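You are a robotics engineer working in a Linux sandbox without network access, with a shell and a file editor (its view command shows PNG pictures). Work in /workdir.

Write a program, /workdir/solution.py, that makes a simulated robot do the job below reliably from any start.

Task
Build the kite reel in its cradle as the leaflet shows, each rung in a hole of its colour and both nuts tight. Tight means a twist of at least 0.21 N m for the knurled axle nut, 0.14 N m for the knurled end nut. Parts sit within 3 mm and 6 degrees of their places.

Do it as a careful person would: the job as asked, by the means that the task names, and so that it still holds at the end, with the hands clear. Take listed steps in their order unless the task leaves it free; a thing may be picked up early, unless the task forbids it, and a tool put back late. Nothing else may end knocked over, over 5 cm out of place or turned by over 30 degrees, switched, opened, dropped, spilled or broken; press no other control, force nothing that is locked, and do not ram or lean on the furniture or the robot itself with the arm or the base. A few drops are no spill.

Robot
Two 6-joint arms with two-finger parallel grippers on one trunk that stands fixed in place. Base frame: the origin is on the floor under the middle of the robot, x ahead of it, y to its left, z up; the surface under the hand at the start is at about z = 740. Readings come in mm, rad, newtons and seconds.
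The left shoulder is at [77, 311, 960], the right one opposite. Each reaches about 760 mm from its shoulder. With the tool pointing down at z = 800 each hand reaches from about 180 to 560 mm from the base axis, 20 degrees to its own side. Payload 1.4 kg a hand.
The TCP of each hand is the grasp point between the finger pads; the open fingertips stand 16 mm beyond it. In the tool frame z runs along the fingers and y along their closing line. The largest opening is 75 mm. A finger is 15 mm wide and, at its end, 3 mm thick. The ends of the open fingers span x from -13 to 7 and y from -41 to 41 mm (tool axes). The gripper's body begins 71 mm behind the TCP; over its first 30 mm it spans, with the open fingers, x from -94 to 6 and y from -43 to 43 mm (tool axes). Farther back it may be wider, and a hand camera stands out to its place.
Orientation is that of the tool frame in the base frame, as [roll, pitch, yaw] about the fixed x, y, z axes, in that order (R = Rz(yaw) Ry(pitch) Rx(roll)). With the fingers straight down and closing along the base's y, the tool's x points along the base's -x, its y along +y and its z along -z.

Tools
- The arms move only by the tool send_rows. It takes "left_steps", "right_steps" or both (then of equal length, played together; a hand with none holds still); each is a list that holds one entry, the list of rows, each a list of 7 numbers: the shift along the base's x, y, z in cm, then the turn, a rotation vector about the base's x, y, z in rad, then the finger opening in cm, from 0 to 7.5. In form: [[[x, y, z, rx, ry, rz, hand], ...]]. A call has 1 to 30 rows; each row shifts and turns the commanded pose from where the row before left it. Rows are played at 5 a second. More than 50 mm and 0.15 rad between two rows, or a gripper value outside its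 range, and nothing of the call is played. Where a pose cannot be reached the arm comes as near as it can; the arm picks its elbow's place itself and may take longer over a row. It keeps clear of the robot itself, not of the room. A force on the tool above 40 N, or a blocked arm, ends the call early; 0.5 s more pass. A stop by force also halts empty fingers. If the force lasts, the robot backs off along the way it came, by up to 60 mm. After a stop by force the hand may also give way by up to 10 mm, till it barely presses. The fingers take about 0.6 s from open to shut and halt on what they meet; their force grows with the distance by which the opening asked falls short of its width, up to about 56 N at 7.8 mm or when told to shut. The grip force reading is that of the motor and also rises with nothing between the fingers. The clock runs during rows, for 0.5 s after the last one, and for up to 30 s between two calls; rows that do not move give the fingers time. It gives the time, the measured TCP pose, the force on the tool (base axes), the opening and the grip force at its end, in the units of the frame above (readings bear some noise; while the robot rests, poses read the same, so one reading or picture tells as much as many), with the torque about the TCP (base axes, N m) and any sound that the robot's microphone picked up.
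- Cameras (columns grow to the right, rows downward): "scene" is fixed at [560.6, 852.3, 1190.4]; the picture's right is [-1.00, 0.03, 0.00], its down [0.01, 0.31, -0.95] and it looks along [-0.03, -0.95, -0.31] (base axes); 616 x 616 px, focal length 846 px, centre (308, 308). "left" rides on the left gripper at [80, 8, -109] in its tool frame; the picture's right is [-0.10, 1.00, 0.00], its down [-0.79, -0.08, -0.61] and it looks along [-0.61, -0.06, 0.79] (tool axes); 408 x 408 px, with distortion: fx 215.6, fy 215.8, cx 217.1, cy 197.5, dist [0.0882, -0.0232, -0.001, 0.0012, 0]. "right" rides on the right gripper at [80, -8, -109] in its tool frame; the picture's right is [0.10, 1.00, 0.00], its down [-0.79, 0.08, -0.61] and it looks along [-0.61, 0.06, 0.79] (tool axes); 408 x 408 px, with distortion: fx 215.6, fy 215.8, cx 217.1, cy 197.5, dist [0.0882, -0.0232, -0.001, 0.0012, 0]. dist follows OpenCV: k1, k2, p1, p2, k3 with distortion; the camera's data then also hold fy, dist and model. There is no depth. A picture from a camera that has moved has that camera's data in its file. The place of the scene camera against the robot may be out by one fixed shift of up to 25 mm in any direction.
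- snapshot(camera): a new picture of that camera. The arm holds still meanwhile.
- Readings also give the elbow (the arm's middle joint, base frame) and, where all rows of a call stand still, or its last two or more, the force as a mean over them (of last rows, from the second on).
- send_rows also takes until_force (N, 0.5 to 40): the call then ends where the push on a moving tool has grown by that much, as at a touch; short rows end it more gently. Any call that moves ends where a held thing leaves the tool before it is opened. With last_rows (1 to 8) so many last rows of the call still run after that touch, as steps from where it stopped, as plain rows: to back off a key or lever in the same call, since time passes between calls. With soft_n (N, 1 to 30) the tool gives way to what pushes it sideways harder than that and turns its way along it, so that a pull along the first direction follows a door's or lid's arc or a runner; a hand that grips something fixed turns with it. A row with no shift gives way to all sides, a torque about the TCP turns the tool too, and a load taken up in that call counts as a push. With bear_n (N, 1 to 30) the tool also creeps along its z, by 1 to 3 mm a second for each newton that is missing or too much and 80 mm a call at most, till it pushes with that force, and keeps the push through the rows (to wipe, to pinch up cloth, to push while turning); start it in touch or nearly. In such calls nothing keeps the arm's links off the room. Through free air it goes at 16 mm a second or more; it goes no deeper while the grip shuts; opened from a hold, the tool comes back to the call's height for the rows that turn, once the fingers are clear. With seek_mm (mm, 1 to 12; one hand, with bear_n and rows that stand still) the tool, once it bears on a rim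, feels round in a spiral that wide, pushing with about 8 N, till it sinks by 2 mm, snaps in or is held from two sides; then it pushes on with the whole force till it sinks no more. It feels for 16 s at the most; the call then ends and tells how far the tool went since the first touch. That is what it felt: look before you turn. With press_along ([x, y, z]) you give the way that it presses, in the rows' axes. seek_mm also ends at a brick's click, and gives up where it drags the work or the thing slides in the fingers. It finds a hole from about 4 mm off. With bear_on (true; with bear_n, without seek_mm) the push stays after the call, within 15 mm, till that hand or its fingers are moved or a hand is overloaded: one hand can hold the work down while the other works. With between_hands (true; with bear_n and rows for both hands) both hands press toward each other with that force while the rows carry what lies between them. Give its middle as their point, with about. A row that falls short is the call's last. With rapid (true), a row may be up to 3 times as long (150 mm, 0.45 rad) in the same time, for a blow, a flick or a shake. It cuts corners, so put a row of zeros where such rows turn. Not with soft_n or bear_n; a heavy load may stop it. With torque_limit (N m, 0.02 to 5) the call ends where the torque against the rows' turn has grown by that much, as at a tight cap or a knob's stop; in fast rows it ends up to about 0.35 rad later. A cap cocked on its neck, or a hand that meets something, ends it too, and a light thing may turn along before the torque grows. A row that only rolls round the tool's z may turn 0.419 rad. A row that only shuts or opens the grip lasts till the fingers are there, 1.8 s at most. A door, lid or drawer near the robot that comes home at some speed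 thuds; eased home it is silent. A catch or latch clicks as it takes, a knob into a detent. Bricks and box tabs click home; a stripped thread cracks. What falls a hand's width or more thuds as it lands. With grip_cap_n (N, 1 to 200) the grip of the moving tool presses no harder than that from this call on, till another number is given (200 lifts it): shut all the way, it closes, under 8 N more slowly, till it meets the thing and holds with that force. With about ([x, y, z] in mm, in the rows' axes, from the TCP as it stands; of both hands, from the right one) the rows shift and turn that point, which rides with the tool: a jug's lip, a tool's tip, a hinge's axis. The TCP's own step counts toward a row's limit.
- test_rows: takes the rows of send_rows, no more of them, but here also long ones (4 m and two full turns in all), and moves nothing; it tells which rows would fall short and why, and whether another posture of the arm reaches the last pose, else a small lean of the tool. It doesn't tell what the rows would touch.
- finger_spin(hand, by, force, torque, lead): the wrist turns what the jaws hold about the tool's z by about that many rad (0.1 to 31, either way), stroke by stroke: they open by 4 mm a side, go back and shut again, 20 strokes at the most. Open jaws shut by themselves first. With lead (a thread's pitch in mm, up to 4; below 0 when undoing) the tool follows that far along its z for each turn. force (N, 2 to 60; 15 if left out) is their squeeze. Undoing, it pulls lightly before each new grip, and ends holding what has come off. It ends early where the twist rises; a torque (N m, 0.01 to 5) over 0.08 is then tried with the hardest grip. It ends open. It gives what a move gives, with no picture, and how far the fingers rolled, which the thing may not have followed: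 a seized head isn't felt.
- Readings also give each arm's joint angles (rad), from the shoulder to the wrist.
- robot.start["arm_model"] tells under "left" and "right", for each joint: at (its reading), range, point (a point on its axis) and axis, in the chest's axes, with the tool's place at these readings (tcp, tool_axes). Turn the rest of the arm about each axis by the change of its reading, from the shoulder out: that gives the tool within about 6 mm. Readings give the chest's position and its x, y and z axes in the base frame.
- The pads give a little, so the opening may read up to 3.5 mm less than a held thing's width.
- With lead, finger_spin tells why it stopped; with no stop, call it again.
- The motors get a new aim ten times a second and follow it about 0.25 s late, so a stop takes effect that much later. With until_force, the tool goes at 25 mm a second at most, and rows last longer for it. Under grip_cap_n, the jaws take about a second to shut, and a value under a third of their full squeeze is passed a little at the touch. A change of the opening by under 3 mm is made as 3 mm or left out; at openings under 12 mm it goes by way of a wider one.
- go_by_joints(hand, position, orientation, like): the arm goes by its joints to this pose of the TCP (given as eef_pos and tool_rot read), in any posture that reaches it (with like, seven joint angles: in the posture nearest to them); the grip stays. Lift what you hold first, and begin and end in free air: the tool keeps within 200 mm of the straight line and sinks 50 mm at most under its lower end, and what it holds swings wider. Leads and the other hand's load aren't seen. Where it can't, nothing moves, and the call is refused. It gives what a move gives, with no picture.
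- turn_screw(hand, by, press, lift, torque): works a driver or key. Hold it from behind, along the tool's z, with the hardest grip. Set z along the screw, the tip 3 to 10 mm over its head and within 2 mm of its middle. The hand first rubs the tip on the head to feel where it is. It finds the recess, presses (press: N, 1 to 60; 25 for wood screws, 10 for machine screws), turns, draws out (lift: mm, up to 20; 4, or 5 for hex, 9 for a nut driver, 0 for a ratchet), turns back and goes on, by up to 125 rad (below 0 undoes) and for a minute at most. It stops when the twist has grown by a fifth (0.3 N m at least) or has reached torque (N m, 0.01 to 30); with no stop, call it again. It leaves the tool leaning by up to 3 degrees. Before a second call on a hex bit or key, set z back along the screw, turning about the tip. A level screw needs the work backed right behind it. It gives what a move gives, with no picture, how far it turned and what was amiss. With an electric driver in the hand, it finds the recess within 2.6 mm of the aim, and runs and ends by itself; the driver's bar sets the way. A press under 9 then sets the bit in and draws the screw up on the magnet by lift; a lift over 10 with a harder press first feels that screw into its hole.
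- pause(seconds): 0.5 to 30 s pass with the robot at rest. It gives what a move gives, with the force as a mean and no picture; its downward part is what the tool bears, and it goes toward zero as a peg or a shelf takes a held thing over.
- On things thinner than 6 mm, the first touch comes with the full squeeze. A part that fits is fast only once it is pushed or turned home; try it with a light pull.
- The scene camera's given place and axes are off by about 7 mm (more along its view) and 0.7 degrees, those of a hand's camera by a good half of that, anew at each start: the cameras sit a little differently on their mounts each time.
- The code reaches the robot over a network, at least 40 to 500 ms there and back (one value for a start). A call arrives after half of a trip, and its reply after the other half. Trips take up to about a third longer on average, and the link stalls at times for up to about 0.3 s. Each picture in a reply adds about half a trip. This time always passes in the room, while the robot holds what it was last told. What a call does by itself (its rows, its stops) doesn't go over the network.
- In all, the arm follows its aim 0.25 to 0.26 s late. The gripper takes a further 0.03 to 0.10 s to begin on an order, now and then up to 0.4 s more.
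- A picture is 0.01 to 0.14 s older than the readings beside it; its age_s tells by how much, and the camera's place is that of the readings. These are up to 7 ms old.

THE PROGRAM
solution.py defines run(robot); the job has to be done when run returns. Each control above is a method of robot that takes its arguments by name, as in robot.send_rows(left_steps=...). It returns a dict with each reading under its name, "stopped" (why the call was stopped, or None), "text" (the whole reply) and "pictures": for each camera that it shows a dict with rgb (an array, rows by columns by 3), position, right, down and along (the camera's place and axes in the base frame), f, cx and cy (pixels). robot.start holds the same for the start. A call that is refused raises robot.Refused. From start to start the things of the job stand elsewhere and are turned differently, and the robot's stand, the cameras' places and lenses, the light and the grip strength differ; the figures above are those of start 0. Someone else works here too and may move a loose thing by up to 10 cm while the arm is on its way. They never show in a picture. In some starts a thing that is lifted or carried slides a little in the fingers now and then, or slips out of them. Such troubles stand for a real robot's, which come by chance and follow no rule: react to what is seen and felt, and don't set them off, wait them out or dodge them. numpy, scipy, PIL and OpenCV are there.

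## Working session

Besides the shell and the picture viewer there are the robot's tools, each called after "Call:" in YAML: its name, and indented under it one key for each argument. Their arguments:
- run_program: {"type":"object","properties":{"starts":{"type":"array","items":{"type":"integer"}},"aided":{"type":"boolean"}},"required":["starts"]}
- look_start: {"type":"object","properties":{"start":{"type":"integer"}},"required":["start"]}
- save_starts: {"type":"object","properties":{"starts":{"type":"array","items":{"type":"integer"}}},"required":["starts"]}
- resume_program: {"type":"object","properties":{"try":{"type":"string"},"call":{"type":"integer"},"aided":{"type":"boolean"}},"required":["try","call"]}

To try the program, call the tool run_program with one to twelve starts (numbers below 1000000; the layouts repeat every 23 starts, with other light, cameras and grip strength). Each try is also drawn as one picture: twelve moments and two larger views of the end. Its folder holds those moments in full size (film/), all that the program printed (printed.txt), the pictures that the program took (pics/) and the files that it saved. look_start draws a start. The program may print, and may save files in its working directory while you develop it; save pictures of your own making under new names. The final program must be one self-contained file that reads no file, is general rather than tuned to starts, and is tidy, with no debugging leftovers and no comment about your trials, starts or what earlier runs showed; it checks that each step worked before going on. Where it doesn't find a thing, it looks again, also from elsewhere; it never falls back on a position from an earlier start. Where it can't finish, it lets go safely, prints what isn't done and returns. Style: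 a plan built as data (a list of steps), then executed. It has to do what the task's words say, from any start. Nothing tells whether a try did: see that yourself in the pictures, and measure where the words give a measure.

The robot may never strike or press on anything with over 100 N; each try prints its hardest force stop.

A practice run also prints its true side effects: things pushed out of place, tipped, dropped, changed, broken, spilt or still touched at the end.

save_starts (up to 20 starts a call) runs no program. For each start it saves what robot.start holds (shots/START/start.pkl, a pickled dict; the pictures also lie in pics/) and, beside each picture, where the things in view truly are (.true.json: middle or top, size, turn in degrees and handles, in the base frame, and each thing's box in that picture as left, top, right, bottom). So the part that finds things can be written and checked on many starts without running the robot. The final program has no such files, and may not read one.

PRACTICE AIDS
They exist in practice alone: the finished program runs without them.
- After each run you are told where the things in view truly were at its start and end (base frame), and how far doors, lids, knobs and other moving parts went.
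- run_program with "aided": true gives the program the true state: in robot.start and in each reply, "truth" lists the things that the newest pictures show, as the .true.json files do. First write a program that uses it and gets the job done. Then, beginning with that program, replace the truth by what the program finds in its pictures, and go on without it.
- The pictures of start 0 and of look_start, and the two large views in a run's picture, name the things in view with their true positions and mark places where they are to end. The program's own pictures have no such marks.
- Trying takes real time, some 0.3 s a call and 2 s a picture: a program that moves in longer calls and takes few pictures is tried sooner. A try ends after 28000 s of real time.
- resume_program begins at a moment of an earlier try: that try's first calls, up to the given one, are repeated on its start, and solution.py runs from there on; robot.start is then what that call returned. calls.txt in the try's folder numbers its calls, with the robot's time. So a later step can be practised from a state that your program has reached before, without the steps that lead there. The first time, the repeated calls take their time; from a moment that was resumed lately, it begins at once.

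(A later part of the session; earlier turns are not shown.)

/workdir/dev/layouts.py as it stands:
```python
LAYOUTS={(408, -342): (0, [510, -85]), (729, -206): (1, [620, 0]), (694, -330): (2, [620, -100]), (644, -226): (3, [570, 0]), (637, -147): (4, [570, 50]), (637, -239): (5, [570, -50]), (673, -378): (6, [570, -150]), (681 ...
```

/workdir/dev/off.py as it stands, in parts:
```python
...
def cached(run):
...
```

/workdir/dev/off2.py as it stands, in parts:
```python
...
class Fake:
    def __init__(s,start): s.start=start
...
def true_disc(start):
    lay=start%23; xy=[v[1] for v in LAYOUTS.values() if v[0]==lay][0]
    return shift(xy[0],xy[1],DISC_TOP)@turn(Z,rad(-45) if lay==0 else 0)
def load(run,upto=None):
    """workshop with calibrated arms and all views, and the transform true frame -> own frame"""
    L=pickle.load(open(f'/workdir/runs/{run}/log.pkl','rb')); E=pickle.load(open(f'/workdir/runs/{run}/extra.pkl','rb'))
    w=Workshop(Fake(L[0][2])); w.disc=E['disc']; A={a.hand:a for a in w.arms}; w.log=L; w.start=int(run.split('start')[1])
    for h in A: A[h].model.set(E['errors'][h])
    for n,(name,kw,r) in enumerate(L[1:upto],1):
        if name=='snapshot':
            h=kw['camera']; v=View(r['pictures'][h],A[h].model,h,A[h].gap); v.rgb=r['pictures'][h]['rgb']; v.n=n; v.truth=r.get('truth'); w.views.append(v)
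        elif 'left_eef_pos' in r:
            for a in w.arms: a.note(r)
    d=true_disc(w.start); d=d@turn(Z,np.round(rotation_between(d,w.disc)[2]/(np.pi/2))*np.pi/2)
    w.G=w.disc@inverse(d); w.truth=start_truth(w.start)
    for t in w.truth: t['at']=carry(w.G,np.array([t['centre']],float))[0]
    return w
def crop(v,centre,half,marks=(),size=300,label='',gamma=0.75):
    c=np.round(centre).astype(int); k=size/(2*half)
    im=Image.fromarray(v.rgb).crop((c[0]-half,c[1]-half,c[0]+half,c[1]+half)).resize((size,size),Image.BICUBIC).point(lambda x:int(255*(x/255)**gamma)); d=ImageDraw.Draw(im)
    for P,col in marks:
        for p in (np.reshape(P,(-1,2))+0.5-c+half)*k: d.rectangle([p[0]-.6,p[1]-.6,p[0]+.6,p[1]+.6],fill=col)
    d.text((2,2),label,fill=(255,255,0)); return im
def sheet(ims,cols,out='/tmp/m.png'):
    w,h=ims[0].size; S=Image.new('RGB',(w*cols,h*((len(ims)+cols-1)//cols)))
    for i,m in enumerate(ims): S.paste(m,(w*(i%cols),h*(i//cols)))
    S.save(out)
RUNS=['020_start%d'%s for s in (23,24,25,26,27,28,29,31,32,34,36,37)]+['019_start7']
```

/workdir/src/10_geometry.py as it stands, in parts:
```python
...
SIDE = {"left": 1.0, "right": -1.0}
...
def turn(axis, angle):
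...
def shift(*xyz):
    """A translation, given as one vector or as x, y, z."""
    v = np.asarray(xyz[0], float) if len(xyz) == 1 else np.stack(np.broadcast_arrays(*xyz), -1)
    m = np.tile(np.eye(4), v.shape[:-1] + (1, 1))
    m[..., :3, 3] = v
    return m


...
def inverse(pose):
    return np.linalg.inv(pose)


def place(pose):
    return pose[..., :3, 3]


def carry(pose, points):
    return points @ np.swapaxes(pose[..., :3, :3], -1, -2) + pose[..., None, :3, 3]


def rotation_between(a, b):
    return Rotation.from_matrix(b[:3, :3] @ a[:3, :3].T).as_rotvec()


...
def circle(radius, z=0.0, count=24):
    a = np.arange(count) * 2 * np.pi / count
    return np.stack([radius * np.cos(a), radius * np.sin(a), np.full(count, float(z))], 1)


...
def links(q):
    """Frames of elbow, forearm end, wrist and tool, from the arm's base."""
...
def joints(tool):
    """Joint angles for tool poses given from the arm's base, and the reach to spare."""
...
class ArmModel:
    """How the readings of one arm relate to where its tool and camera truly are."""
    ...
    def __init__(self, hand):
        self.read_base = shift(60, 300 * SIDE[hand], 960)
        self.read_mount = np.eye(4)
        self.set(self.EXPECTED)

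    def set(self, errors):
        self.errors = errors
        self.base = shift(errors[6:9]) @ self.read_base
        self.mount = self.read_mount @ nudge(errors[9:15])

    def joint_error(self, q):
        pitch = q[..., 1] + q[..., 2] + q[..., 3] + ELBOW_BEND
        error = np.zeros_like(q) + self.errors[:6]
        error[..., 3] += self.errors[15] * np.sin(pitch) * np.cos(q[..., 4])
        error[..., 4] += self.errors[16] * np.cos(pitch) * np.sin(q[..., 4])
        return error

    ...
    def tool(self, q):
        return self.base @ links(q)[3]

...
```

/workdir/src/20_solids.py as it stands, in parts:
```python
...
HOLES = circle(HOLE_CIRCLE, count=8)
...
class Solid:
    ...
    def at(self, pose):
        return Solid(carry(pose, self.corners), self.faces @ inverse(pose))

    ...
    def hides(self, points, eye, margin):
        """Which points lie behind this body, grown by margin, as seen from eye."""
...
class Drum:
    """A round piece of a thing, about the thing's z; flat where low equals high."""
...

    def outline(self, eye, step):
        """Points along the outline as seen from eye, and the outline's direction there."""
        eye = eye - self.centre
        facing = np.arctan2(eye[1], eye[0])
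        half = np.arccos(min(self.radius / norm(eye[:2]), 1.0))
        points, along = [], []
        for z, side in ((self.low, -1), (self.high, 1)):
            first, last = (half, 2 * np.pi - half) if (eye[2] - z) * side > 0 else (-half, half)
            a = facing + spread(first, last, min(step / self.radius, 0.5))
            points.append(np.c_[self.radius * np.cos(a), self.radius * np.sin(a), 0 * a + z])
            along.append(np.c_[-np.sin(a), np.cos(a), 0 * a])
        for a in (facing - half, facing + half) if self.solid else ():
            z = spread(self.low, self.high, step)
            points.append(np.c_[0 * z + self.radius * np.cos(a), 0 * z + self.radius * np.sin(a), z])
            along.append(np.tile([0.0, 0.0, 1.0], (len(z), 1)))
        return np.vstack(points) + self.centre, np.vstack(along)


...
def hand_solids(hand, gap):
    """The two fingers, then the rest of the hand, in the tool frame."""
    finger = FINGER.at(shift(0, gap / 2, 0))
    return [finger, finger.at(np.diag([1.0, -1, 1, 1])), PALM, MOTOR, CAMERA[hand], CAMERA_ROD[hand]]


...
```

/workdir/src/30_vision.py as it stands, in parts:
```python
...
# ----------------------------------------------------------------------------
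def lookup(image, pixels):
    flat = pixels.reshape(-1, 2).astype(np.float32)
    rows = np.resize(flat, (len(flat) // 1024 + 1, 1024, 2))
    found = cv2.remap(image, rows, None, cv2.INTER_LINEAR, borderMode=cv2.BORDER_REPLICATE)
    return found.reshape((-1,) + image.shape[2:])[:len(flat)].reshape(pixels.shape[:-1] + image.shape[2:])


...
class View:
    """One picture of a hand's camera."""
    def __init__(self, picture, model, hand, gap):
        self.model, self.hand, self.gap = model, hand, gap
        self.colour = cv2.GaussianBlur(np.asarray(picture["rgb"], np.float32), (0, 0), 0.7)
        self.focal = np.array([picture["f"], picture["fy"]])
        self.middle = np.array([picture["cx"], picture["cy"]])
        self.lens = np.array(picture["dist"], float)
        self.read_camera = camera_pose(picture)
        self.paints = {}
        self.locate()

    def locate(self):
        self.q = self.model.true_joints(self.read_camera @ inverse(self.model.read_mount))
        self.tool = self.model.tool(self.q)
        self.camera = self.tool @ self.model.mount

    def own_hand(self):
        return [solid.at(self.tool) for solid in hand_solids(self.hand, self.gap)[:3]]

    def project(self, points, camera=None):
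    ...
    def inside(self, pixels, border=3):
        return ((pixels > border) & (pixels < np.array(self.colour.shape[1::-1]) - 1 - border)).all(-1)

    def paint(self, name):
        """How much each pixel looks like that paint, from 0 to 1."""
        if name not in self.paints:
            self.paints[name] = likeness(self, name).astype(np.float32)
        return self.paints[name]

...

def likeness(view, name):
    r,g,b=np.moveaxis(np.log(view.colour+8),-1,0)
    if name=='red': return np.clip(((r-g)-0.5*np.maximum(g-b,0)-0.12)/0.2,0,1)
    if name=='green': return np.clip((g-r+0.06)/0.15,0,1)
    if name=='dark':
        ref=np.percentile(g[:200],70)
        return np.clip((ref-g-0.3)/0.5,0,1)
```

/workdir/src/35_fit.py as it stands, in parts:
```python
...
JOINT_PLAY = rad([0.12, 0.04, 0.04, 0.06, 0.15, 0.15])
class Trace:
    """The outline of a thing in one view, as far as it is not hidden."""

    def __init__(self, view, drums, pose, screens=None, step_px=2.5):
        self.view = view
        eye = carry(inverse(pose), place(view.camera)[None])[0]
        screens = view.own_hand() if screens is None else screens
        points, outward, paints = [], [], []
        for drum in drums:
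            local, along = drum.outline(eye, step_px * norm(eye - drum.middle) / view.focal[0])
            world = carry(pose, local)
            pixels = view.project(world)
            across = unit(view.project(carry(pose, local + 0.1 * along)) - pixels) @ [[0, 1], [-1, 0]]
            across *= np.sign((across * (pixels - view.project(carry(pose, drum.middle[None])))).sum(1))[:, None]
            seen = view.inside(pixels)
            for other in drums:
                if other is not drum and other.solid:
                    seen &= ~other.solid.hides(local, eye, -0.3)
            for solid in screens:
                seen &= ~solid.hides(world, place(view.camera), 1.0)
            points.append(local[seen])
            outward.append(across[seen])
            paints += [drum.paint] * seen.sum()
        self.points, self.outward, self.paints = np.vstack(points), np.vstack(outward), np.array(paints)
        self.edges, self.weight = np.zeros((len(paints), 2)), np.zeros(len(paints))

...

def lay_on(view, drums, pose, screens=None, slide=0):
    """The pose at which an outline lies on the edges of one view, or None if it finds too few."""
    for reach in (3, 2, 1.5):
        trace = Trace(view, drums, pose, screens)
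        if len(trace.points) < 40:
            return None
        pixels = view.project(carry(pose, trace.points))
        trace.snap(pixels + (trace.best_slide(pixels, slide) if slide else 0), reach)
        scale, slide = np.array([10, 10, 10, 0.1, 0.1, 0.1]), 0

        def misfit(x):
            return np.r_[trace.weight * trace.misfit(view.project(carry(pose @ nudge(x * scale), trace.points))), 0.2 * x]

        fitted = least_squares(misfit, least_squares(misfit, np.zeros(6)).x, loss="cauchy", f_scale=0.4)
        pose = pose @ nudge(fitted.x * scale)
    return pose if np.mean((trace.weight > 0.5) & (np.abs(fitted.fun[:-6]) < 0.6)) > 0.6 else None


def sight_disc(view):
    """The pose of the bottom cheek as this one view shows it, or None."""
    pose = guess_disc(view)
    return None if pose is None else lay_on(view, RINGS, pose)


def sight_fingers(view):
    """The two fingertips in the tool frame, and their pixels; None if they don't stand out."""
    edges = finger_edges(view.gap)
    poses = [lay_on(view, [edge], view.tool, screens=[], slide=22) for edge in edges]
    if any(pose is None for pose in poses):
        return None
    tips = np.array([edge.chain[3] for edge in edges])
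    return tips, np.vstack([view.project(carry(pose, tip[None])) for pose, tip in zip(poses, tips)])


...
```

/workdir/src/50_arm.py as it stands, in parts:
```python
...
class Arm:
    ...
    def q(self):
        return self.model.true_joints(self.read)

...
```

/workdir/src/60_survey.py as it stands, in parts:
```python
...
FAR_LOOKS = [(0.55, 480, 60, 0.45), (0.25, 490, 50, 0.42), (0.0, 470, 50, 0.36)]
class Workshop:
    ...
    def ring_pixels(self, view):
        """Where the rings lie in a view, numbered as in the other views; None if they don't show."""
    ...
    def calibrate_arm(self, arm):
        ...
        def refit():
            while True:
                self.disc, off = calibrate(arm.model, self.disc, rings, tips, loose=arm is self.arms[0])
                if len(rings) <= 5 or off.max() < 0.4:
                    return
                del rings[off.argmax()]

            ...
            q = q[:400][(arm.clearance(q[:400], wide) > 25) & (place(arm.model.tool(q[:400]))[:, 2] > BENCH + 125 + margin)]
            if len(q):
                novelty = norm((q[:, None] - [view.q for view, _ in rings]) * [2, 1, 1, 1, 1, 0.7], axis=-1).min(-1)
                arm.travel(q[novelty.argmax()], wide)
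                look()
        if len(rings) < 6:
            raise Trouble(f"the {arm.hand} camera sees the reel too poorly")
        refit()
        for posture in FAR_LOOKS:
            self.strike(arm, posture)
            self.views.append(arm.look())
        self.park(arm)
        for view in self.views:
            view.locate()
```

View /tmp/m.png

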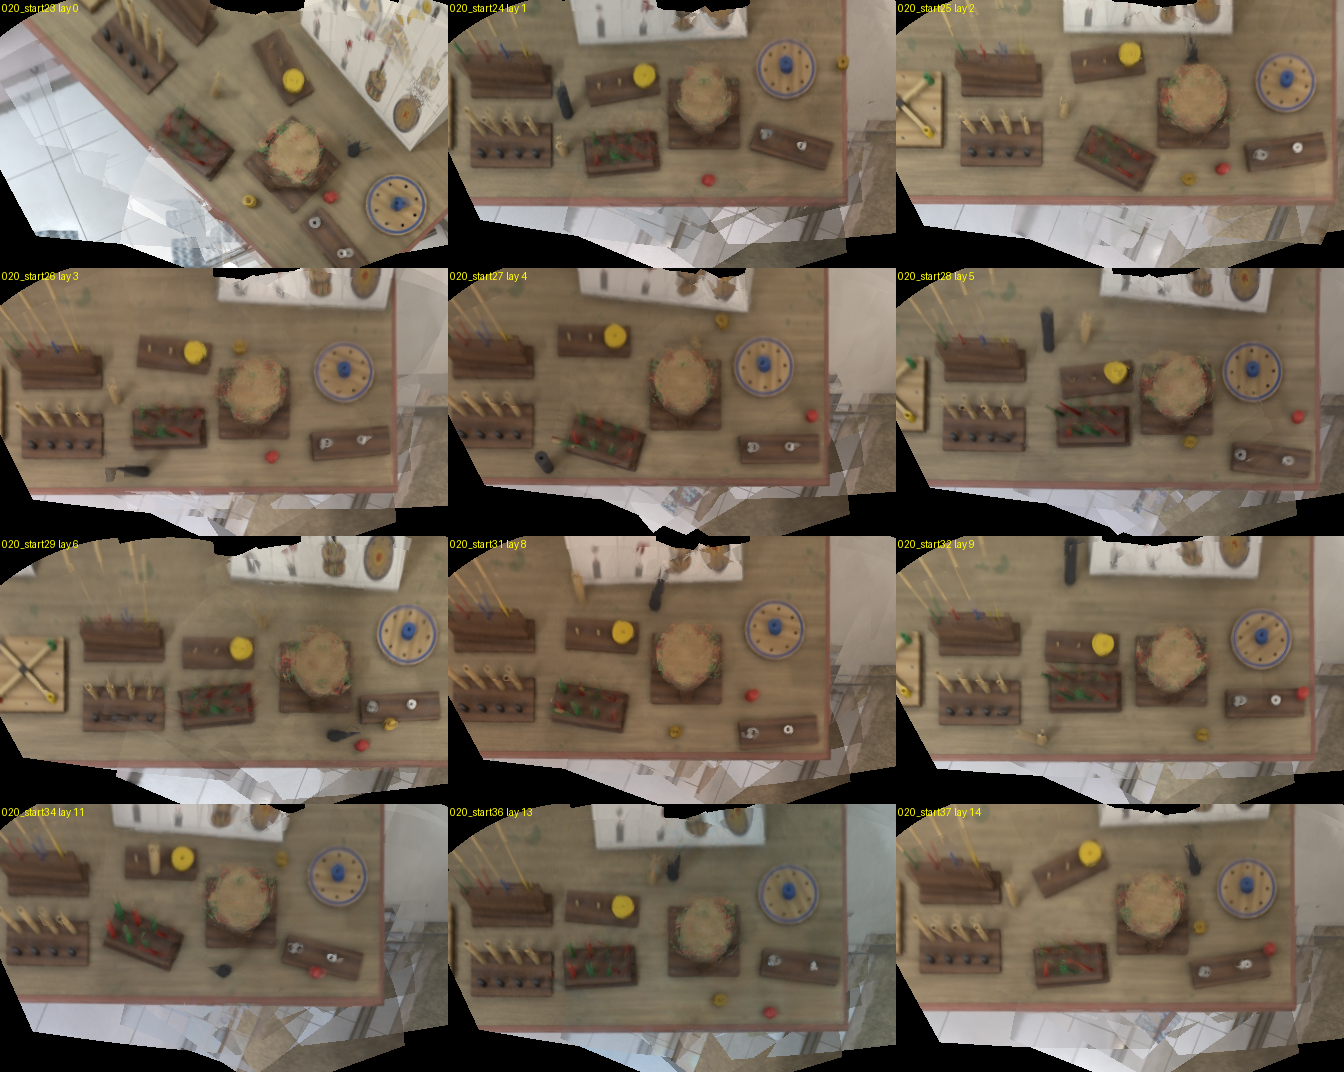

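```bash
cd /workdir; cat > /tmp/t.py <<'E'
import sys; sys.path.insert(0,'dev')
from off2 import *
for r in RUNS[:5]:
    w=load(r)
    for h in SIDE:
        o=[]
        for v in w.views:
            if v.hand!=h: continue
            P=carry(w.disc,circle(30)); px=v.project(P); ok=v.inside(px)&(carry(inverse(v.camera),P)[:,2]>50)
            for s in v.own_hand(): ok&=~s.hides(P,place(v.camera),3)
            fing=lookup(v.colour,v.project(np.array([[7.3,12+v.gap/2,-45],[7.3,-12-v.gap/2,-45.]]),v.model.mount)).mean(0)
            if ok.mean()>.6: c=np.median(lookup(v.colour,px[ok]),0); o.append('%d/%.2f/%.2f|%d|%d'%(c[1],c[0]/c[1],c[2]/c[1],fing[1],v.colour.mean()))
        print(r[-2:],h[0],' '.join(o[:9]))
import off
ims=[]
for r,names in (('007_start14',None),('007_start20',None)):
    info,M,V,disc=off.cached(r)
    for v in V:
        if 'near' in v.tag:
            t=[t for t in info['start']['truth'] if t['name']==v.tag.split('near ')[1]][0]
            ims.append(crop(v,v.project(np.array([t['centre']],float))[0],80 if 'cheek' in v.tag or 'rung' in v.tag or 'guard' in v.tag else 40,size=260,label=v.tag[5:]))
sheet(ims,6)
E
python /tmp/t.py
```

```text
23 l 105/1.22/0.64|48|118 112/1.21/0.64|50|110 111/1.21/0.64|48|104 117/1.21/0.64|31|109 118/1.21/0.64|33|113 119/1.21/0.64|58|81 107/1.21/0.64|28|90 112/1.21/0.65|31|89 116/1.21/0.63|35|102
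23 r 119/1.26/0.65|41|89 114/1.26/0.65|39|98 110/1.27/0.64|41|115 115/1.24/0.69|26|116 125/1.26/0.63|39|119 146/1.16/0.75|33|108 114/1.27/0.64|45|107 113/1.27/0.63|37|103 131/1.24/0.66|47|91
24 l 77/1.26/0.65|50|87 89/1.25/0.64|45|74 95/1.25/0.64|29|78 100/1.24/0.64|25|93 92/1.25/0.65|27|78 96/1.26/0.65|30|81 102/1.24/0.65|27|94 101/1.24/0.65|22|95 87/1.26/0.64|36|71
24 r 98/1.33/0.63|49|100 103/1.34/0.63|48|103 95/1.34/0.62|31|94 105/1.32/0.63|34|119 96/1.34/0.65|27|116 97/1.33/0.63|26|110 97/1.33/0.62|40|93 91/1.33/0.64|28|93 93/1.33/0.63|28|102
25 l 101/1.26/0.64|65|110 100/1.26/0.64|63|98 117/1.24/0.65|47|108 108/1.25/0.64|32|114 104/1.26/0.64|31|100 119/1.25/0.65|35|111 116/1.25/0.63|42|96 112/1.25/0.63|33|96 111/1.26/0.64|47|99
25 r 101/1.34/0.63|55|107 96/1.32/0.63|49|93 93/1.34/0.61|54|106 92/1.35/0.64|34|112 97/1.33/0.64|31|106 93/1.34/0.63|34|111 104/1.34/0.62|58|88 95/1.34/0.61|40|100 94/1.33/0.63|38|95
26 l 97/1.34/0.62|54|100 104/1.32/0.63|51|91 90/1.34/0.63|22|95 109/1.32/0.62|30|112 108/1.32/0.64|38|88 108/1.31/0.64|43|79 110/1.32/0.63|27|107 99/1.32/0.64|30|91 115/1.31/0.63|45|100
26 r 101/1.31/0.65|54|102 86/1.31/0.64|46|86 92/1.30/0.64|33|97 91/1.32/0.64|30|106 85/1.32/0.65|28|104 89/1.32/0.64|38|90 95/1.32/0.64|40|97 94/1.32/0.64|34|98 85/1.31/0.63|36|90
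27 l 89/1.37/0.62|46|87 82/1.37/0.62|42|77 86/1.37/0.61|43|78 81/1.36/0.62|19|91 80/1.37/0.61|23|96 75/1.38/0.60|24|77 75/1.38/0.61|27|68 78/1.38/0.60|32|78 80/1.37/0.62|22|82
27 r 89/1.35/0.63|48|93 89/1.35/0.62|47|100 93/1.33/0.63|43|103 83/1.35/0.62|25|89 88/1.35/0.61|30|108 86/1.35/0.62|29|107 84/1.35/0.61|36|92 92/1.35/0.64|35|99 87/1.35/0.61|28|100
```

View /tmp/m.png

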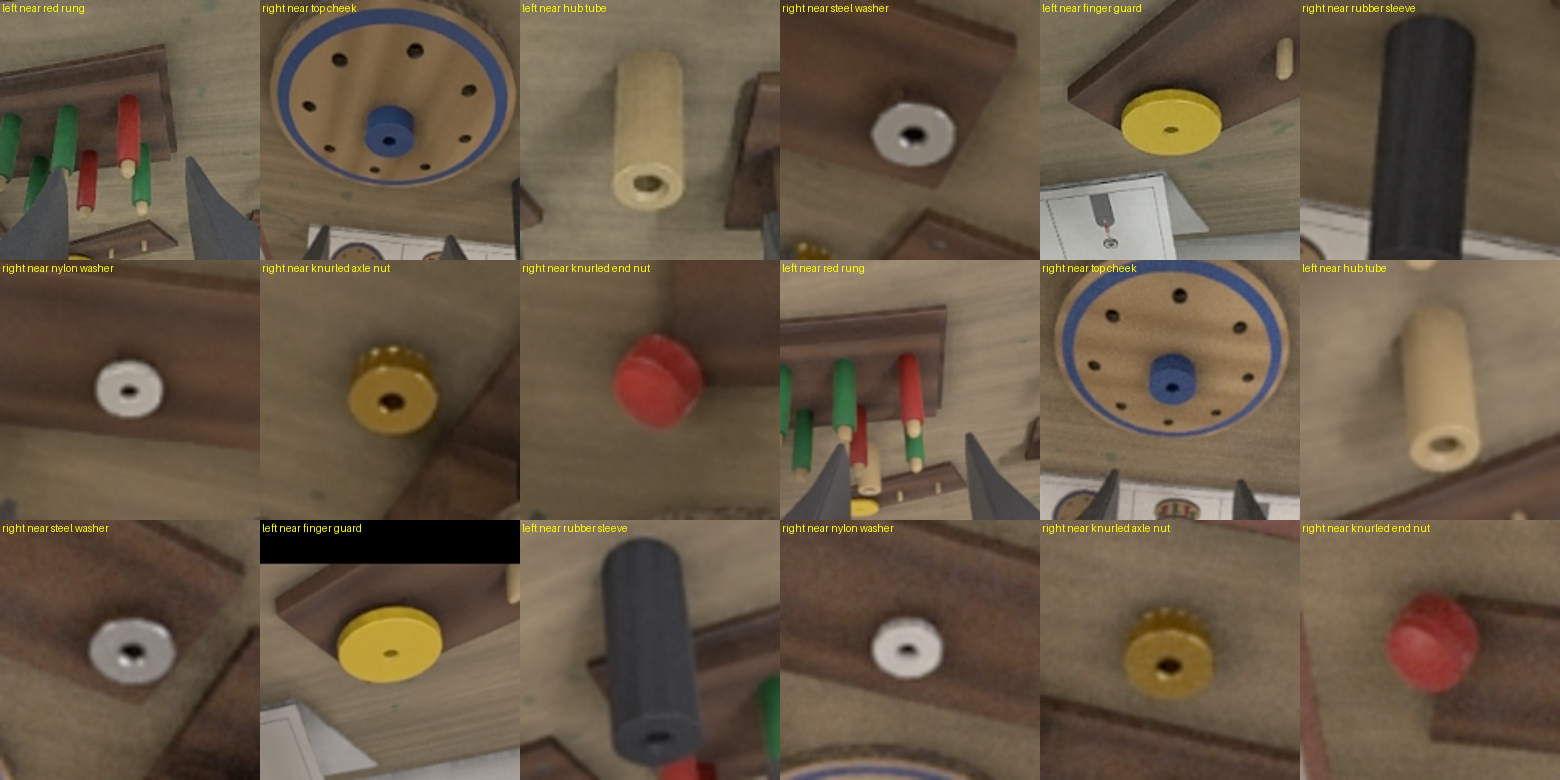

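```bash
cd /workdir; cat > /tmp/col.py <<'E'
import sys; sys.path.insert(0,'dev')
from off2 import *
D={'red rung':[Drum(6.5,-22,22,'red')],'green rung':[Drum(6.5,-22,22,'green')],'hub tube':[Drum(10.3,-25,25,'pale')],'top cheek':[Drum(15,0,11.5,'blue')],
 'steel washer':[Drum(13.5,-2,2,'steel')],'nylon washer':[Drum(10.5,-2,2,'nylon')],'finger guard':[Drum(25.5,-2.5,2.5,'yellow')],'rubber sleeve':[Drum(13,-35,35,'black')],
 'knurled axle nut':[Drum(14.5,-7,7,'brass')],'knurled end nut':[Drum(13,-9,7,'nutred')]}
S={}
def vis(v,P):
    px=v.project(P); ok=v.inside(px)&(carry(inverse(v.camera),P)[:,2]>50)
    for s in [s.at(v.tool) for s in hand_solids(v.hand,v.gap)[:4]]: ok&=~s.hides(P,place(v.camera),4)
    return px,ok
for r in RUNS:
    w=load(r); ref={}
    for h in SIDE:
        o=[]
        for v in w.views:
            px,ok=vis(v,carry(w.disc,circle(30)))
            if v.hand==h and ok.mean()>.6: o.append(np.median(lookup(v.colour,px[ok]),0))
        ref[h]=np.median(o,0)
    sol=[(t,d,d.solid.at(shift(t['at']))) for t in w.truth for d in D[t['name']]]+[(None,None,Drum(80,-50,0,'').solid.at(w.disc))]
    for v in w.views:
        F=np.log(v.colour/ref[v.hand]+0.06); F=np.stack([F[...,1],F[...,0]-F[...,1],F[...,2]-F[...,1]],-1)
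        def add(k,P):
            px,ok=vis(v,P); ok&=norm(P-place(v.camera),axis=1)<420
            if ok.any(): S.setdefault(k,[]).append(lookup(F,px[ok]))
        for t,d,so in sol[:-1]:
            if t['tilt'] or norm(t['at']-place(v.camera))>340: continue
            px,ok=vis(v,so.corners)
            if not ok.all() or any(o is not so and o.hides(so.corners,place(v.camera),2).any() for _,_,o in sol): continue
            m=np.zeros((408,408),np.uint8); cv2.fillConvexPoly(m,cv2.convexHull(px.round().astype(np.int32)),1); m=cv2.erode(m,np.ones((5,5),np.uint8))
            if m.any(): S.setdefault(d.paint,[]).append(F[m>0])
            if d.paint=='blue': add('cheekwood',t['at']+circle(35,-1.5))
            if d.paint=='nylon': s=[u['at'] for u in w.truth if u['name']=='steel washer'][0]; add('board',np.linspace(s,t['at'],12)[4:-4]*[1,1,0]+[0,0,748])
        add('ringred',carry(w.disc,(HOLES[::2,None]+circle(9,0,8)).reshape(-1,3))); add('ringgreen',carry(w.disc,(HOLES[1::2,None]+circle(9,0,8)).reshape(-1,3)))
        add('disc',carry(w.disc,circle(30)))
        add('bench',carry(w.disc,np.array([(x,y,-52.7) for x in (-200,180) for y in range(-300,300,20)],float)))
        add('finger',carry(v.tool,np.array([[7.3,12+v.gap/2,-45]]))+0) 
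        add('axle',carry(w.disc,np.outer(np.arange(20,170,5),[0,0,1.])))
for k,v in S.items():
    v=np.vstack(v); q=np.percentile(v,[3,15,50,85,97],axis=0).T; print('%-10s %6d'%(k,len(v)),'L',q[0],'u',q[1],'v',q[2])
pickle.dump(S,open('/tmp/cols.pkl','wb'))
E
python /tmp/col.py
```

```text
axle         5318 L [-0.36 -0.25 -0.08  0.22  0.45] u [-0.22 -0.19 -0.14 -0.05 -0.  ] v [0.03 0.13 0.3  0.37 0.4 ]
ringred      6558 L [-0.85 -0.72 -0.49 -0.21 -0.01] u [0.04 0.2  0.42 0.63 0.75] v [0.03 0.06 0.11 0.19 0.25]
ringgreen    6582 L [-0.3  -0.22 -0.12 -0.01  0.11] u [-0.76 -0.63 -0.41 -0.21 -0.11] v [-0.18 -0.14 -0.08 -0.01  0.06]
disc         4972 L [-0.16 -0.05  0.07  0.18  0.24] u [-0.04 -0.02 -0.    0.02  0.03] v [-0.06 -0.03  0.    0.04  0.08]
bench        1420 L [-1.08 -0.62 -0.11  0.08  0.45] u [-0.23 -0.09 -0.06  0.04  0.19] v [-0.11  0.06  0.13  0.2   0.45]
red         16110 L [-1.87 -1.53 -1.21 -0.85 -0.02] u [0.07 0.72 1.   1.12 1.2 ] v [-0.09 -0.02  0.08  0.19  0.27]
brass        6492 L [-1.43 -0.72 -0.14  0.15  0.68] u [-0.05  0.02  0.06  0.16  0.25] v [-1.34 -0.86 -0.58 -0.41 -0.2 ]
black       20776 L [-1.52 -1.35 -1.1  -0.83 -0.62] u [-0.22 -0.2  -0.17 -0.13 -0.08] v [0.21 0.3  0.36 0.4  0.44]
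steel        7158 L [-1.47 -0.37  0.1   0.28  0.5 ] u [-0.21 -0.19 -0.18 -0.14  0.  ] v [0.13 0.29 0.33 0.37 0.4 ]
nutred       6135 L [-1.52 -1.29 -0.89 -0.55 -0.25] u [0.53 0.7  0.86 0.95 1.02] v [0.05 0.12 0.24 0.3  0.34]
yellow       4155 L [-0.09  0.28  0.36  0.47  0.49] u [-0.03 -0.03 -0.02 -0.    0.04] v [-1.43 -1.1  -0.89 -0.8  -0.69]
green        8381 L [-1.07 -0.81 -0.46 -0.19  0.1 ] u [-1.08 -0.99 -0.89 -0.65 -0.1 ] v [-0.5  -0.41 -0.28 -0.17 -0.  ]
nylon         519 L [-0.77  0.35  0.59  0.83  0.85] u [-0.24 -0.23 -0.19 -0.18 -0.17] v [0.31 0.33 0.35 0.42 0.43]
board           8 L [-0.41 -0.4  -0.33 -0.24 -0.23] u [0.06 0.08 0.08 0.1  0.1 ] v [0.11 0.11 0.13 0.14 0.16]
pale          742 L [-0.28 -0.08  0.11  0.27  0.35] u [-0.06 -0.04 -0.02 -0.    0.02] v [-0.11 -0.08 -0.03  0.    0.05]
```

```bash
cd /workdir; cat > src/25_kinds.py <<'E'


@dataclass
class Kind:
    """A kind of part, about its middle, and the ways to grip it, the liked ones first.

    Tilts are the fingers' angle to the part's axis, bites how far they reach down from its top,
    and leads how far the axis lies ahead of the TCP."""
    name: str
    drums: list
    width: float
    rests: tuple
    squeeze: float
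    tilts: tuple
    bites: tuple
    leads: tuple
    turns: int = 60
    reversible: bool = True

    def __post_init__(self):
        self.radius = max(drum.radius for drum in self.drums)
        self.height = 2 * max(drum.high for drum in self.drums)
        self.paint = self.drums[0].paint
        self.skin = np.vstack([drum.skin() for drum in self.drums if drum.solid])


def bore(radius, z):
    return Drum(radius, z, z, "dark")


def rung(colour):
    drums = [Drum(6.5, -24.5, 24.5, colour), Drum(4.0, 24.5, 33.5, "pale"), Drum(4.0, -33.5, -24.5, "pale")]
    return Kind(colour + " rung", drums, 13, (8,), 25, (58, 52, 64, 70), (29,), (2, 7))


def washer(name, radius, half, paint, squeeze):
    drums = [Drum(radius, -half, half, paint), bore(3.8, half)]
    return Kind(name, drums, 2 * radius, (15, 8, 0), squeeze, (53, 50, 56, 59), (8, 5.5, 3.5), (7,))


RUNGS = {colour: rung(colour) for colour in ("red", "green")}
HUB = Kind("hub tube", [Drum(10.4, -25, 25, "pale")], 21, (0, 8), 20, (59, 63, 67, 71), (29, 21, 14), (3, 7, 11))
CHEEK = Kind("top cheek", [Drum(15, -1.5, 11.5, "blue"), Drum(75, -11.5, -1.5, "pale"), Drum(70, -1.5, -1.5, "blue"),
                           *(Drum(4.3, -1.5, -1.5, "dark", hole) for hole in HOLES)],
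             30, (0,), 50, (56, 53, 59), (9,), (6,), turns=8, reversible=False)
STEEL = washer("steel washer", 13.5, 2, "steel", 20)
NYLON = washer("nylon washer", 10.5, 2, "nylon", 16)
GUARD = washer("finger guard", 25.5, 2.5, "yellow", 20)
SLEEVE = Kind("rubber sleeve", [Drum(13.2, -35, 35, "black")], 26, (0, 8), 15, (60, 65, 70, 75), (45, 32, 21, 14), (4, 8, 12))
AXLE_NUT = Kind("axle nut", [Drum(14.3, -7, 7, "brass"), bore(3.8, 7)], 29, (0, 8), 28, (53, 50, 56), (10, 7.5, 5), (7,))
END_NUT = Kind("end nut", [Drum(13.2, -9.5, 5, "red"), Drum(11, 5, 9.5, "red")], 26.5, (0, 8), 22, (53, 50, 56),
               (15, 12, 9.5), (7,), reversible=False)


@dataclass(eq=False)
class Part:
    """One part of the kit and where it was last seen."""
    kind: Kind
    pose: np.ndarray
    views: list = field(default_factory=list)
    fitted: bool = False

    def solids(self, pose=None):
        return [drum.solid.at(self.pose if pose is None else pose) for drum in self.kind.drums if drum.solid]

    def points(self):
        return carry(self.pose, self.kind.skin)
E
python - <<'E'
p='/workdir/src/20_solids.py'; s=open(p).read()
s=s.replace('''    def outline(self, eye, step):
        """Points along the outline as seen''','''    def skin(self, step=6.0):
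        """Points all over the side and the ends."""
        rings = [(self.radius, z) for z in np.linspace(self.low, self.high, int((self.high - self.low) / step) + 2)]
        rings += [(r, z) for r in np.arange(self.radius - 1.5 * step, 2, -1.5 * step) for z in (self.low, self.high)]
        return np.vstack([circle(r, z, int(6.3 * r / step) + 2) for r, z in rings]) + self.centre

    def outline(self, eye, step):
        """Points along the outline as seen''')
s=s.replace('''        for z, side in ((self.low, -1), (self.high, 1)):
''','''        for z, side in ((self.high, 1), (self.low, -1))[:2 if self.solid else 1]:
''').replace('''            first, last = (half, 2 * np.pi - half) if (eye[2] - z) * side > 0 else (-half, half)
''','''            first, last = (half, 2 * np.pi - half) if (eye[2] - z) * side > 0 else (-half, half)
            first, last = (first, last) if self.solid else (0, 2 * np.pi)
''')
open(p,'w').write(s)
p='/workdir/src/30_vision.py'; s=open(p).read()
s=s[:s.index('def likeness')].rstrip()+'\n'
s=s.replace('''def lookup(''','''# Bounds on log green, log red/green and log blue/green, all against the wood of the bottom cheek, and their softness.
PAINTS = {
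    "red": ((-2.4, 0.4, 0.3), (0.40, 3.0, 0.22), (-0.25, 0.45, 0.15)),
    "green": ((-1.8, 0.4, 0.3), (-3.0, -0.36, 0.18), (-0.7, 0.10, 0.12)),
    "blue": ((-2.2, 0.4, 0.3), (-3.0, -0.35, 0.15), (0.60, 3.0, 0.20)),
    "yellow": ((-0.8, 1.2, 0.5), (-0.12, 0.15, 0.10), (-3.0, -0.55, 0.35)),
    "brass": ((-1.6, 0.8, 0.5), (-0.05, 0.30, 0.10), (-3.0, -0.35, 0.25)),
    "pale": ((-0.6, 0.8, 0.5), (-0.08, 0.06, 0.07), (-0.25, 0.00, 0.11)),
    "steel": ((-0.8, 0.8, 0.6), (-0.27, -0.13, 0.08), (0.28, 0.50, 0.10)),
    "nylon": ((0.1, 1.4, 0.8), (-0.27, -0.13, 0.08), (0.28, 0.50, 0.10)),
    "black": ((-3.0, -0.70, 0.35), (-0.30, -0.09, 0.08), (0.25, 0.60, 0.10)),
    "dark": ((-4.0, -0.70, 0.80), (-3.0, 3.0, 1.0), (-3.0, 3.0, 1.0)),
    "board": ((-1.6, -0.40, 0.20), (0.06, 0.35, 0.06), (0.0, 0.30, 0.10)),
}
USUAL_WOOD = np.array([130.0, 100.0, 63.5])


def lookup(''')
s=s.replace('''        self.paints = {}
''','''        self.paints = {}
''').replace('''            self.paints[name] = likeness(self, name).astype(np.float32)
''','''            red, green, blue = np.moveaxis(np.log(self.colour / self.model.wood.astype(np.float32) + 0.06), -1, 0)
            self.paints[name] = np.prod([np.clip(1 - np.maximum(low - value, value - high) / soft, 0, 1) for value, (low, high, soft)
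                                         in zip((green, red - green, blue - green), PAINTS[name])], axis=0)
''')
s=s.replace('''    def paint(self, name):''','''    def shows(self, points, screens=()):
        """Which points lie in the picture and are hidden neither by the hand nor by the screens."""
        ahead = carry(inverse(self.camera), points)
        seen = (ahead[:, 2] > 0.55 * norm(ahead, axis=-1)) & self.inside(self.project(points))
        for solid in self.own_hand() + list(screens):
            seen[seen] = ~solid.hides(points[seen], place(self.camera), 1.0)
        return seen

    def paint(self, name):''')
s=s.replace("hand_solids(self.hand, self.gap)[:3]]","hand_solids(self.hand, self.gap)[:4]]")
s=s.replace('''        self.camera = self.tool @ self.model.mount

    def own_hand(self):
        return [solid.at(self.tool) for solid in hand_solids(self.hand, self.gap)[:4]]
''','''        self.camera = self.tool @ self.model.mount
        self.own_hand = [solid.at(self.tool) for solid in hand_solids(self.hand, self.gap)[:4]]
        self.paints = {}
''').replace("self.own_hand() + list","self.own_hand + list").replace('''        self.paints = {}
        self.locate()''','''        self.locate()''')
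open(p,'w').write(s)
p='/workdir/src/10_geometry.py'; s=open(p).read()
s=s.replace('''        self.read_mount = np.eye(4)
''','''        self.read_mount = np.eye(4)
        self.wood = USUAL_WOOD
'''); open(p,'w').write(s)
p='/workdir/src/35_fit.py'; s=open(p).read()
s=s.replace('''    def __init__(self, view, drums, pose, screens=None, step_px=2.5):
        self.view = view
        eye = carry(inverse(pose), place(view.camera)[None])[0]
        screens = view.own_hand() if screens is None else screens
''','''    def __init__(self, view, drums, pose, screens=(), step_px=2.5):
        self.view = view
        eye = carry(inverse(pose), place(view.camera)[None])[0]
''').replace('''            seen = view.inside(pixels)
            for other in drums:
                if other is not drum and other.solid:
                    seen &= ~other.solid.hides(local, eye, -0.3)
            for solid in screens:
                seen &= ~solid.hides(world, place(view.camera), 1.0)
''','''            seen = view.inside(pixels) if isinstance(drum, Wire) else view.shows(world, screens)
            for other in drums:
                if other is not drum and other.solid:
                    seen &= ~other.solid.hides(local, eye, -0.3)
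''').replace("def lay_on(view, drums, pose, screens=None, slide=0):","def lay_on(view, drums, pose, slide=0):").replace("Trace(view, drums, pose, screens)\n        if len","Trace(view, drums, pose)\n        if len").replace("view.tool, screens=[], slide","view.tool, slide")
open(p,'w').write(s)
p='/workdir/src/60_survey.py'; s=open(p).read()
s=s.replace('''        refit()
        for posture in FAR_LOOKS:''','''        refit()
        wood = carry(self.disc, circle(30))
        arm.model.wood = np.median(np.vstack([lookup(view.colour, view.project(wood)) for view, _ in rings]), axis=0)
        for posture in FAR_LOOKS:''')
open(p,'w').write(s)
p='/workdir/dev/off2.py'; s=open(p).read()
s=s.replace("    d=true_disc(w.start)","""    for h in A:
        if 'wood' in E: A[h].model.wood=E['wood'][h]; continue
        P=carry(w.disc,circle(30)); A[h].model.wood=np.median(np.vstack([lookup(v.colour,v.project(P)) for v in w.views if v.hand==h and v.shows(P).all()]),axis=0)
    d=true_disc(w.start)""")
open(p,'w').write(s)
E
cat > /tmp/t.py <<'E'
import sys; sys.path.insert(0,'dev')
from off2 import *
for r in RUNS:
    w=load(r); o=[]
    for a in w.arms: a.model.wood=USUAL_WOOD
    for v in w.views:
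        if v.gap>20: o.append('F' if sight_fingers(v) is not None else '-')
        else:
            s=sight_disc(v); full=v.shows(carry(w.disc,HOLES)).sum()
            o.append(('%.1f'%np.abs(v.project(carry(s@turn(Z,np.round(rotation_between(s,w.disc)[2]/(np.pi/2))*np.pi/2),HOLES))-v.project(carry(w.disc,HOLES))).max() if s is not None else 'x%d'%full if full>5 else '.'))
    print(r[-2:],' '.join(o))
w=load(RUNS[6]); ims=[]
for v in (w.views[3],w.views[16]):
    ims.append(Image.fromarray(v.rgb).resize((260,260)))
    for p in PAINTS:
        im=Image.fromarray((v.paint(p)*255).astype(np.uint8)).convert('RGB').resize((260,260)); ImageDraw.Draw(im).text((2,2),p,fill=(255,0,0)); ims.append(im)
sheet(ims,6)
E
python /tmp/t.py
```

```text
23 F F 1.6 0.9 0.4 1.7 2.0 x8 3.3 0.7 3.4 . 2.5 . F F 2.6 1.6 0.6 4.0 2.8 1.1 2.5 2.2 1.8 2.5 2.6 .
24 F F 0.8 0.2 . 3.4 1.8 2.7 0.7 2.6 0.9 1.1 1.2 0.5 . F F x8 0.6 . 1.6 0.7 2.8 1.7 3.3 1.9 1.0 0.9 1.7
25 F F x8 0.5 0.5 0.6 1.5 3.1 3.8 0.2 0.7 1.0 0.8 0.8 F F 1.0 0.6 . 3.5 2.8 3.4 2.0 1.7 1.5 0.8 0.8 .
26 F F 0.9 0.2 . 2.2 1.7 2.8 0.2 1.5 1.2 1.1 0.3 . F F 0.6 0.4 . 1.7 1.3 2.5 0.8 0.6 2.2 0.6 0.7 .
27 F F 1.3 0.7 0.2 4.1 0.9 2.8 0.3 3.9 0.8 0.8 0.9 . F F 0.9 0.3 x7 1.9 2.4 0.7 0.9 1.0 2.0 0.8 0.9 2.5
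28 F F 1.1 0.1 0.6 1.2 2.9 1.1 2.2 0.5 2.4 2.1 0.9 0.7 F F 1.6 0.9 x6 1.4 1.9 2.6 1.4 0.7 2.1 0.6 2.3 .
29 F F 0.8 0.2 0.4 0.7 1.4 1.7 2.1 0.6 1.5 5.8 5.5 3.9 F F . 2.1 x8 1.4 1.2 2.9 2.3 1.9 2.3 1.8 2.7 1.0 2.5 .
31 F F 1.7 0.8 . 3.5 1.3 1.0 1.2 1.1 0.8 1.2 1.3 . F F 0.9 0.4 0.6 1.8 2.3 0.8 2.3 3.5 0.7 1.3 1.0 2.2
32 F F 1.6 0.6 0.5 2.1 1.1 2.0 1.0 0.7 1.1 1.5 1.1 . F F 1.3 0.6 . 2.9 2.4 0.9 1.3 2.1 1.3 0.4 1.8 .
34 F F 0.8 0.7 . 1.3 1.5 2.7 2.7 1.6 0.8 3.3 0.7 0.9 . F F 1.6 1.0 . 3.6 2.3 3.8 7.3 3.4 1.9 5.2 0.6 0.9 2.4
36 F F x8 0.7 . 2.5 1.9 1.4 2.2 1.3 0.7 0.5 0.6 1.2 . F F 1.7 0.9 0.6 1.7 1.5 2.4 1.4 1.3 0.9 1.2 1.0 .
37 F F 0.9 0.6 . 1.6 2.1 1.9 3.1 1.2 0.5 1.8 0.9 1.1 2.4 F F 1.2 0.5 . 1.8 1.6 2.3 2.6 1.3 1.0 0.3 0.8 1.1 2.1
t7 F F . x8 0.7 0.5 3.0 4.1 1.9 1.7 0.7 1.5 . . F F 1.8 0.3 1.3 2.2 1.2 2.5 2.5 1.2 0.7 . 5.1 4.5
```

View /tmp/m.png

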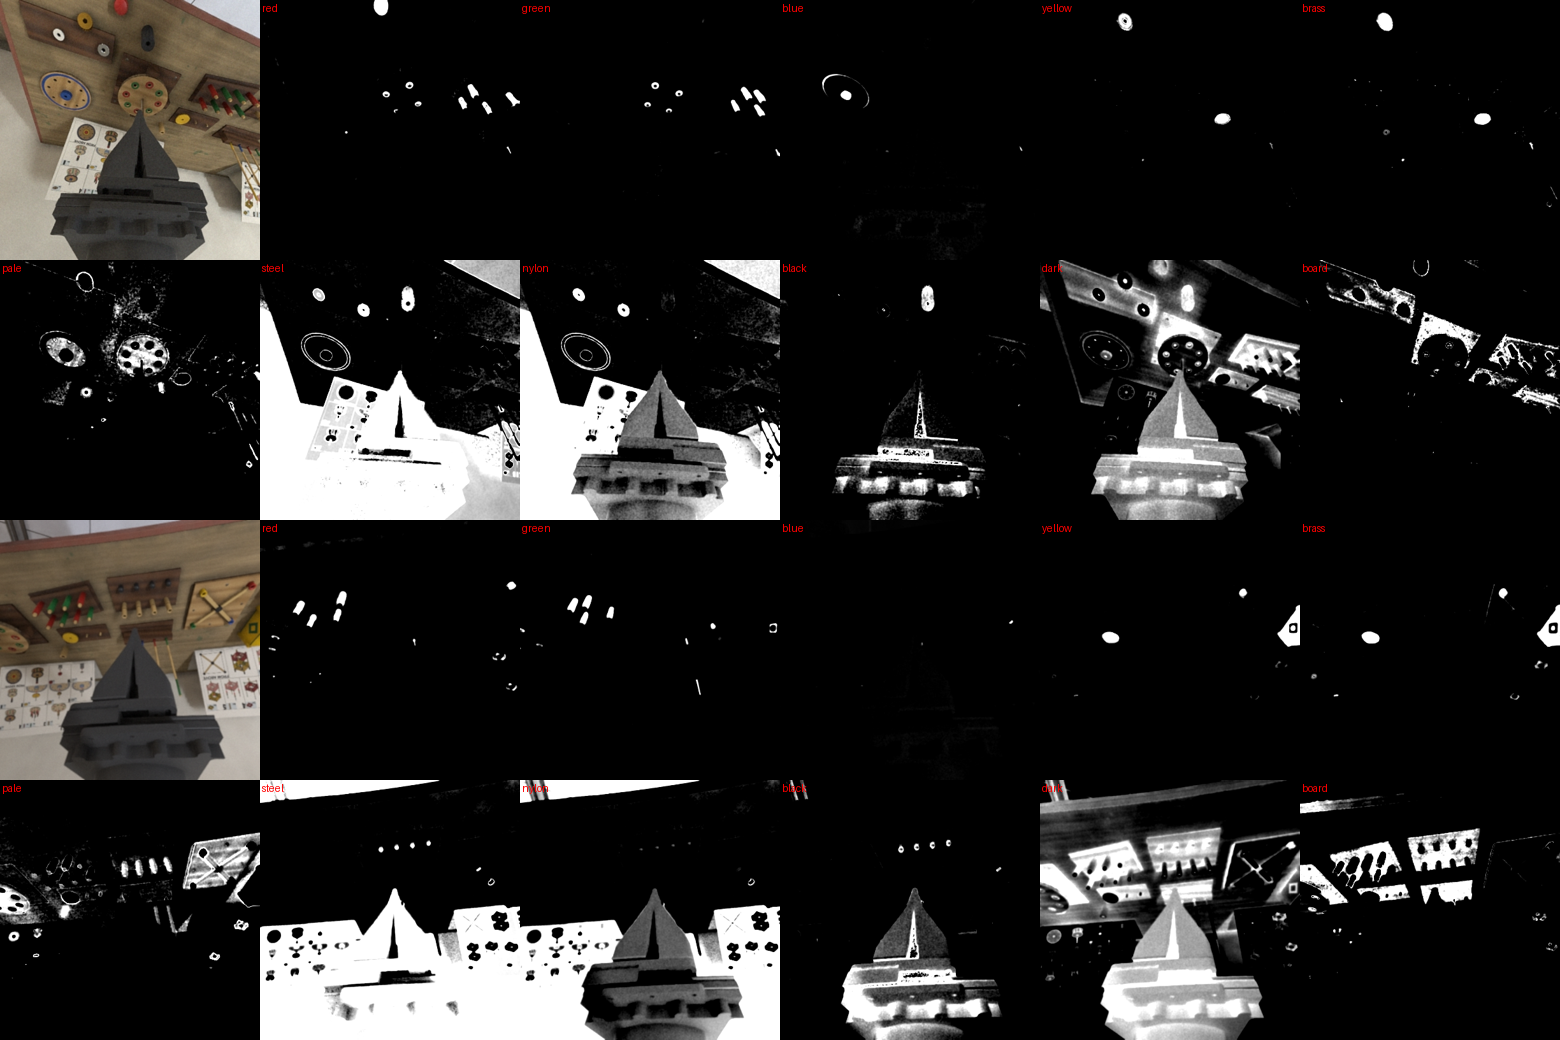

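```bash
cd /workdir; cat > /tmp/prep.py <<'E'
import sys; sys.path.insert(0,'dev')
from off2 import *
D=[]
for r in RUNS:
    w=load(r)
    for a in w.arms:
        R=[];F=[]
        for v in w.views:
            if v.hand!=a.hand: continue
            if v.gap>20: F.append(sight_fingers(v)); continue
            px=w.ring_pixels(v)
            if px is None: continue
            name,kw,rep=w.log[v.n-1]; rows=np.array(kw[a.hand+'_steps'][0]); T=v.read_camera@inverse(a.model.read_mount); T0=T.copy()
            for row in rows[::-1][:5]:
                T0[:3,3]-=row[:3]*10; T0[:3,:3]=Rotation.from_rotvec(-row[3:6]).as_matrix()@T0[:3,:3]
            q=joints(inverse(a.model.read_base)@T)[0]; q0=joints(inverse(a.model.read_base)@T0)[0]
            R.append((q,q-q0,px,v.shows(carry(w.disc,HOLES)).sum()))
        v=[v for v in w.views if v.hand==a.hand][0]
        D.append((r,a.hand,a.model.errors,a.model.read_base,a.model.read_mount,w.disc,R,F,(v.focal,v.middle,v.lens)))
pickle.dump(D,open('/tmp/calD.pkl','wb'))
E
python /tmp/prep.py; cat > /tmp/t.py <<'E'
import sys; sys.path.insert(0,'dev')
from off2 import *
D=pickle.load(open('/tmp/calD.pkl','rb'))
def torques(q):
    e,f,wr,t=links(q); o=np.zeros_like(q); com=place(t@shift(-36,0,-110)); g=np.array([0,0,-1.])
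    f5=wr@turn(X,q[:,4])
    for j,(p,ax) in {3:(place(f),f[:,:3,1]),4:(place(wr),wr[:,:3,0]),5:(place(wr),f5[:,:3,2])}.items(): o[:,j]=(np.cross(com-p,g)*ax).sum(1)
    o[:,1]=(com[:,0]*np.cos(q[:,0])+com[:,1]*np.sin(q[:,0])); o[:,2]=o[:,1]-np.hypot(place(e)[:,0],place(e)[:,1])*np.sign(q[:,1]+.07)
    return o
def run(feat,show=False):
    tot=0;N=0;C=[];NU=[]
    for r,h,err,rb,rm,disc,R,F,(fo,mi,le) in D[:16]:
        m=ArmModel(h); m.read_mount=rm; v=View.__new__(View); v.focal,v.middle,v.lens=fo,mi,le
        q=np.array([x[0] for x in R]); dq=np.array([x[1] for x in R]); px=np.array([x[2] for x in R]); tq=torques(q); Fe=feat(q,dq,tq); k=len(Fe)
        def f(x):
            m.set(m.EXPECTED+x[:17]*m.SPREAD); Q=q+m.joint_error(q)+x[17+k:].reshape(-1,6)*JOINT_PLAY
            for i,(j,ft) in enumerate(Fe): Q[:,j]+=rad(0.5)*x[17+i]*ft
            cams=m.tool(Q)@m.mount; H=carry(disc,HOLES)
            loc=carry(inverse(cams),H); off=(v.project(loc,np.eye(4))-px).ravel()
            return np.r_[off/0.2,np.concatenate([v.project(p,m.mount)-t for p,t in F]).ravel()/0.2,x]
        s=least_squares(f,np.r_[(err-m.EXPECTED)/m.SPREAD,np.zeros(k+6*len(q))],method='lm'); tot+=2*s.cost;N+=len(q); C.append(s.x[17:17+k]*.5); NU.append(s.x[17+k:].reshape(-1,6))
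    return '%.1f'%(tot/N),np.mean(C,0),np.std(C,0),'nu',np.vstack(NU).std(0)
print('none',*run(lambda q,dq,t:[]))
print('dir',*run(lambda q,dq,t:[(j,np.tanh(dq[:,j]/0.004)) for j in range(6)]))
print('gsign',*run(lambda q,dq,t:[(j,np.tanh(t[:,j]/s)) for j,s in ((3,10),(4,5),(5,1))]))
print('glin',*run(lambda q,dq,t:[(j,t[:,j]/s) for j,s in ((1,300),(2,300),(5,8))]))
E
python /tmp/t.py
```

```text
none 6.6 [] [] nu [0.93 0.55 0.54 0.61 0.69 0.65]
dir 5.7 [-0.12 -0.02 -0.    0.01  0.03 -0.03] [0.04 0.03 0.04 0.03 0.05 0.09] nu [0.68 0.51 0.48 0.56 0.62 0.62]
gsign 6.3 [ 0.08 -0.09  0.05] [0.28 0.11 0.1 ] nu [0.89 0.55 0.53 0.59 0.68 0.62]
glin 5.9 [0.41 0.01 0.15] [0.15 0.22 0.2 ] nu [0.85 0.5  0.51 0.58 0.6  0.61]
```

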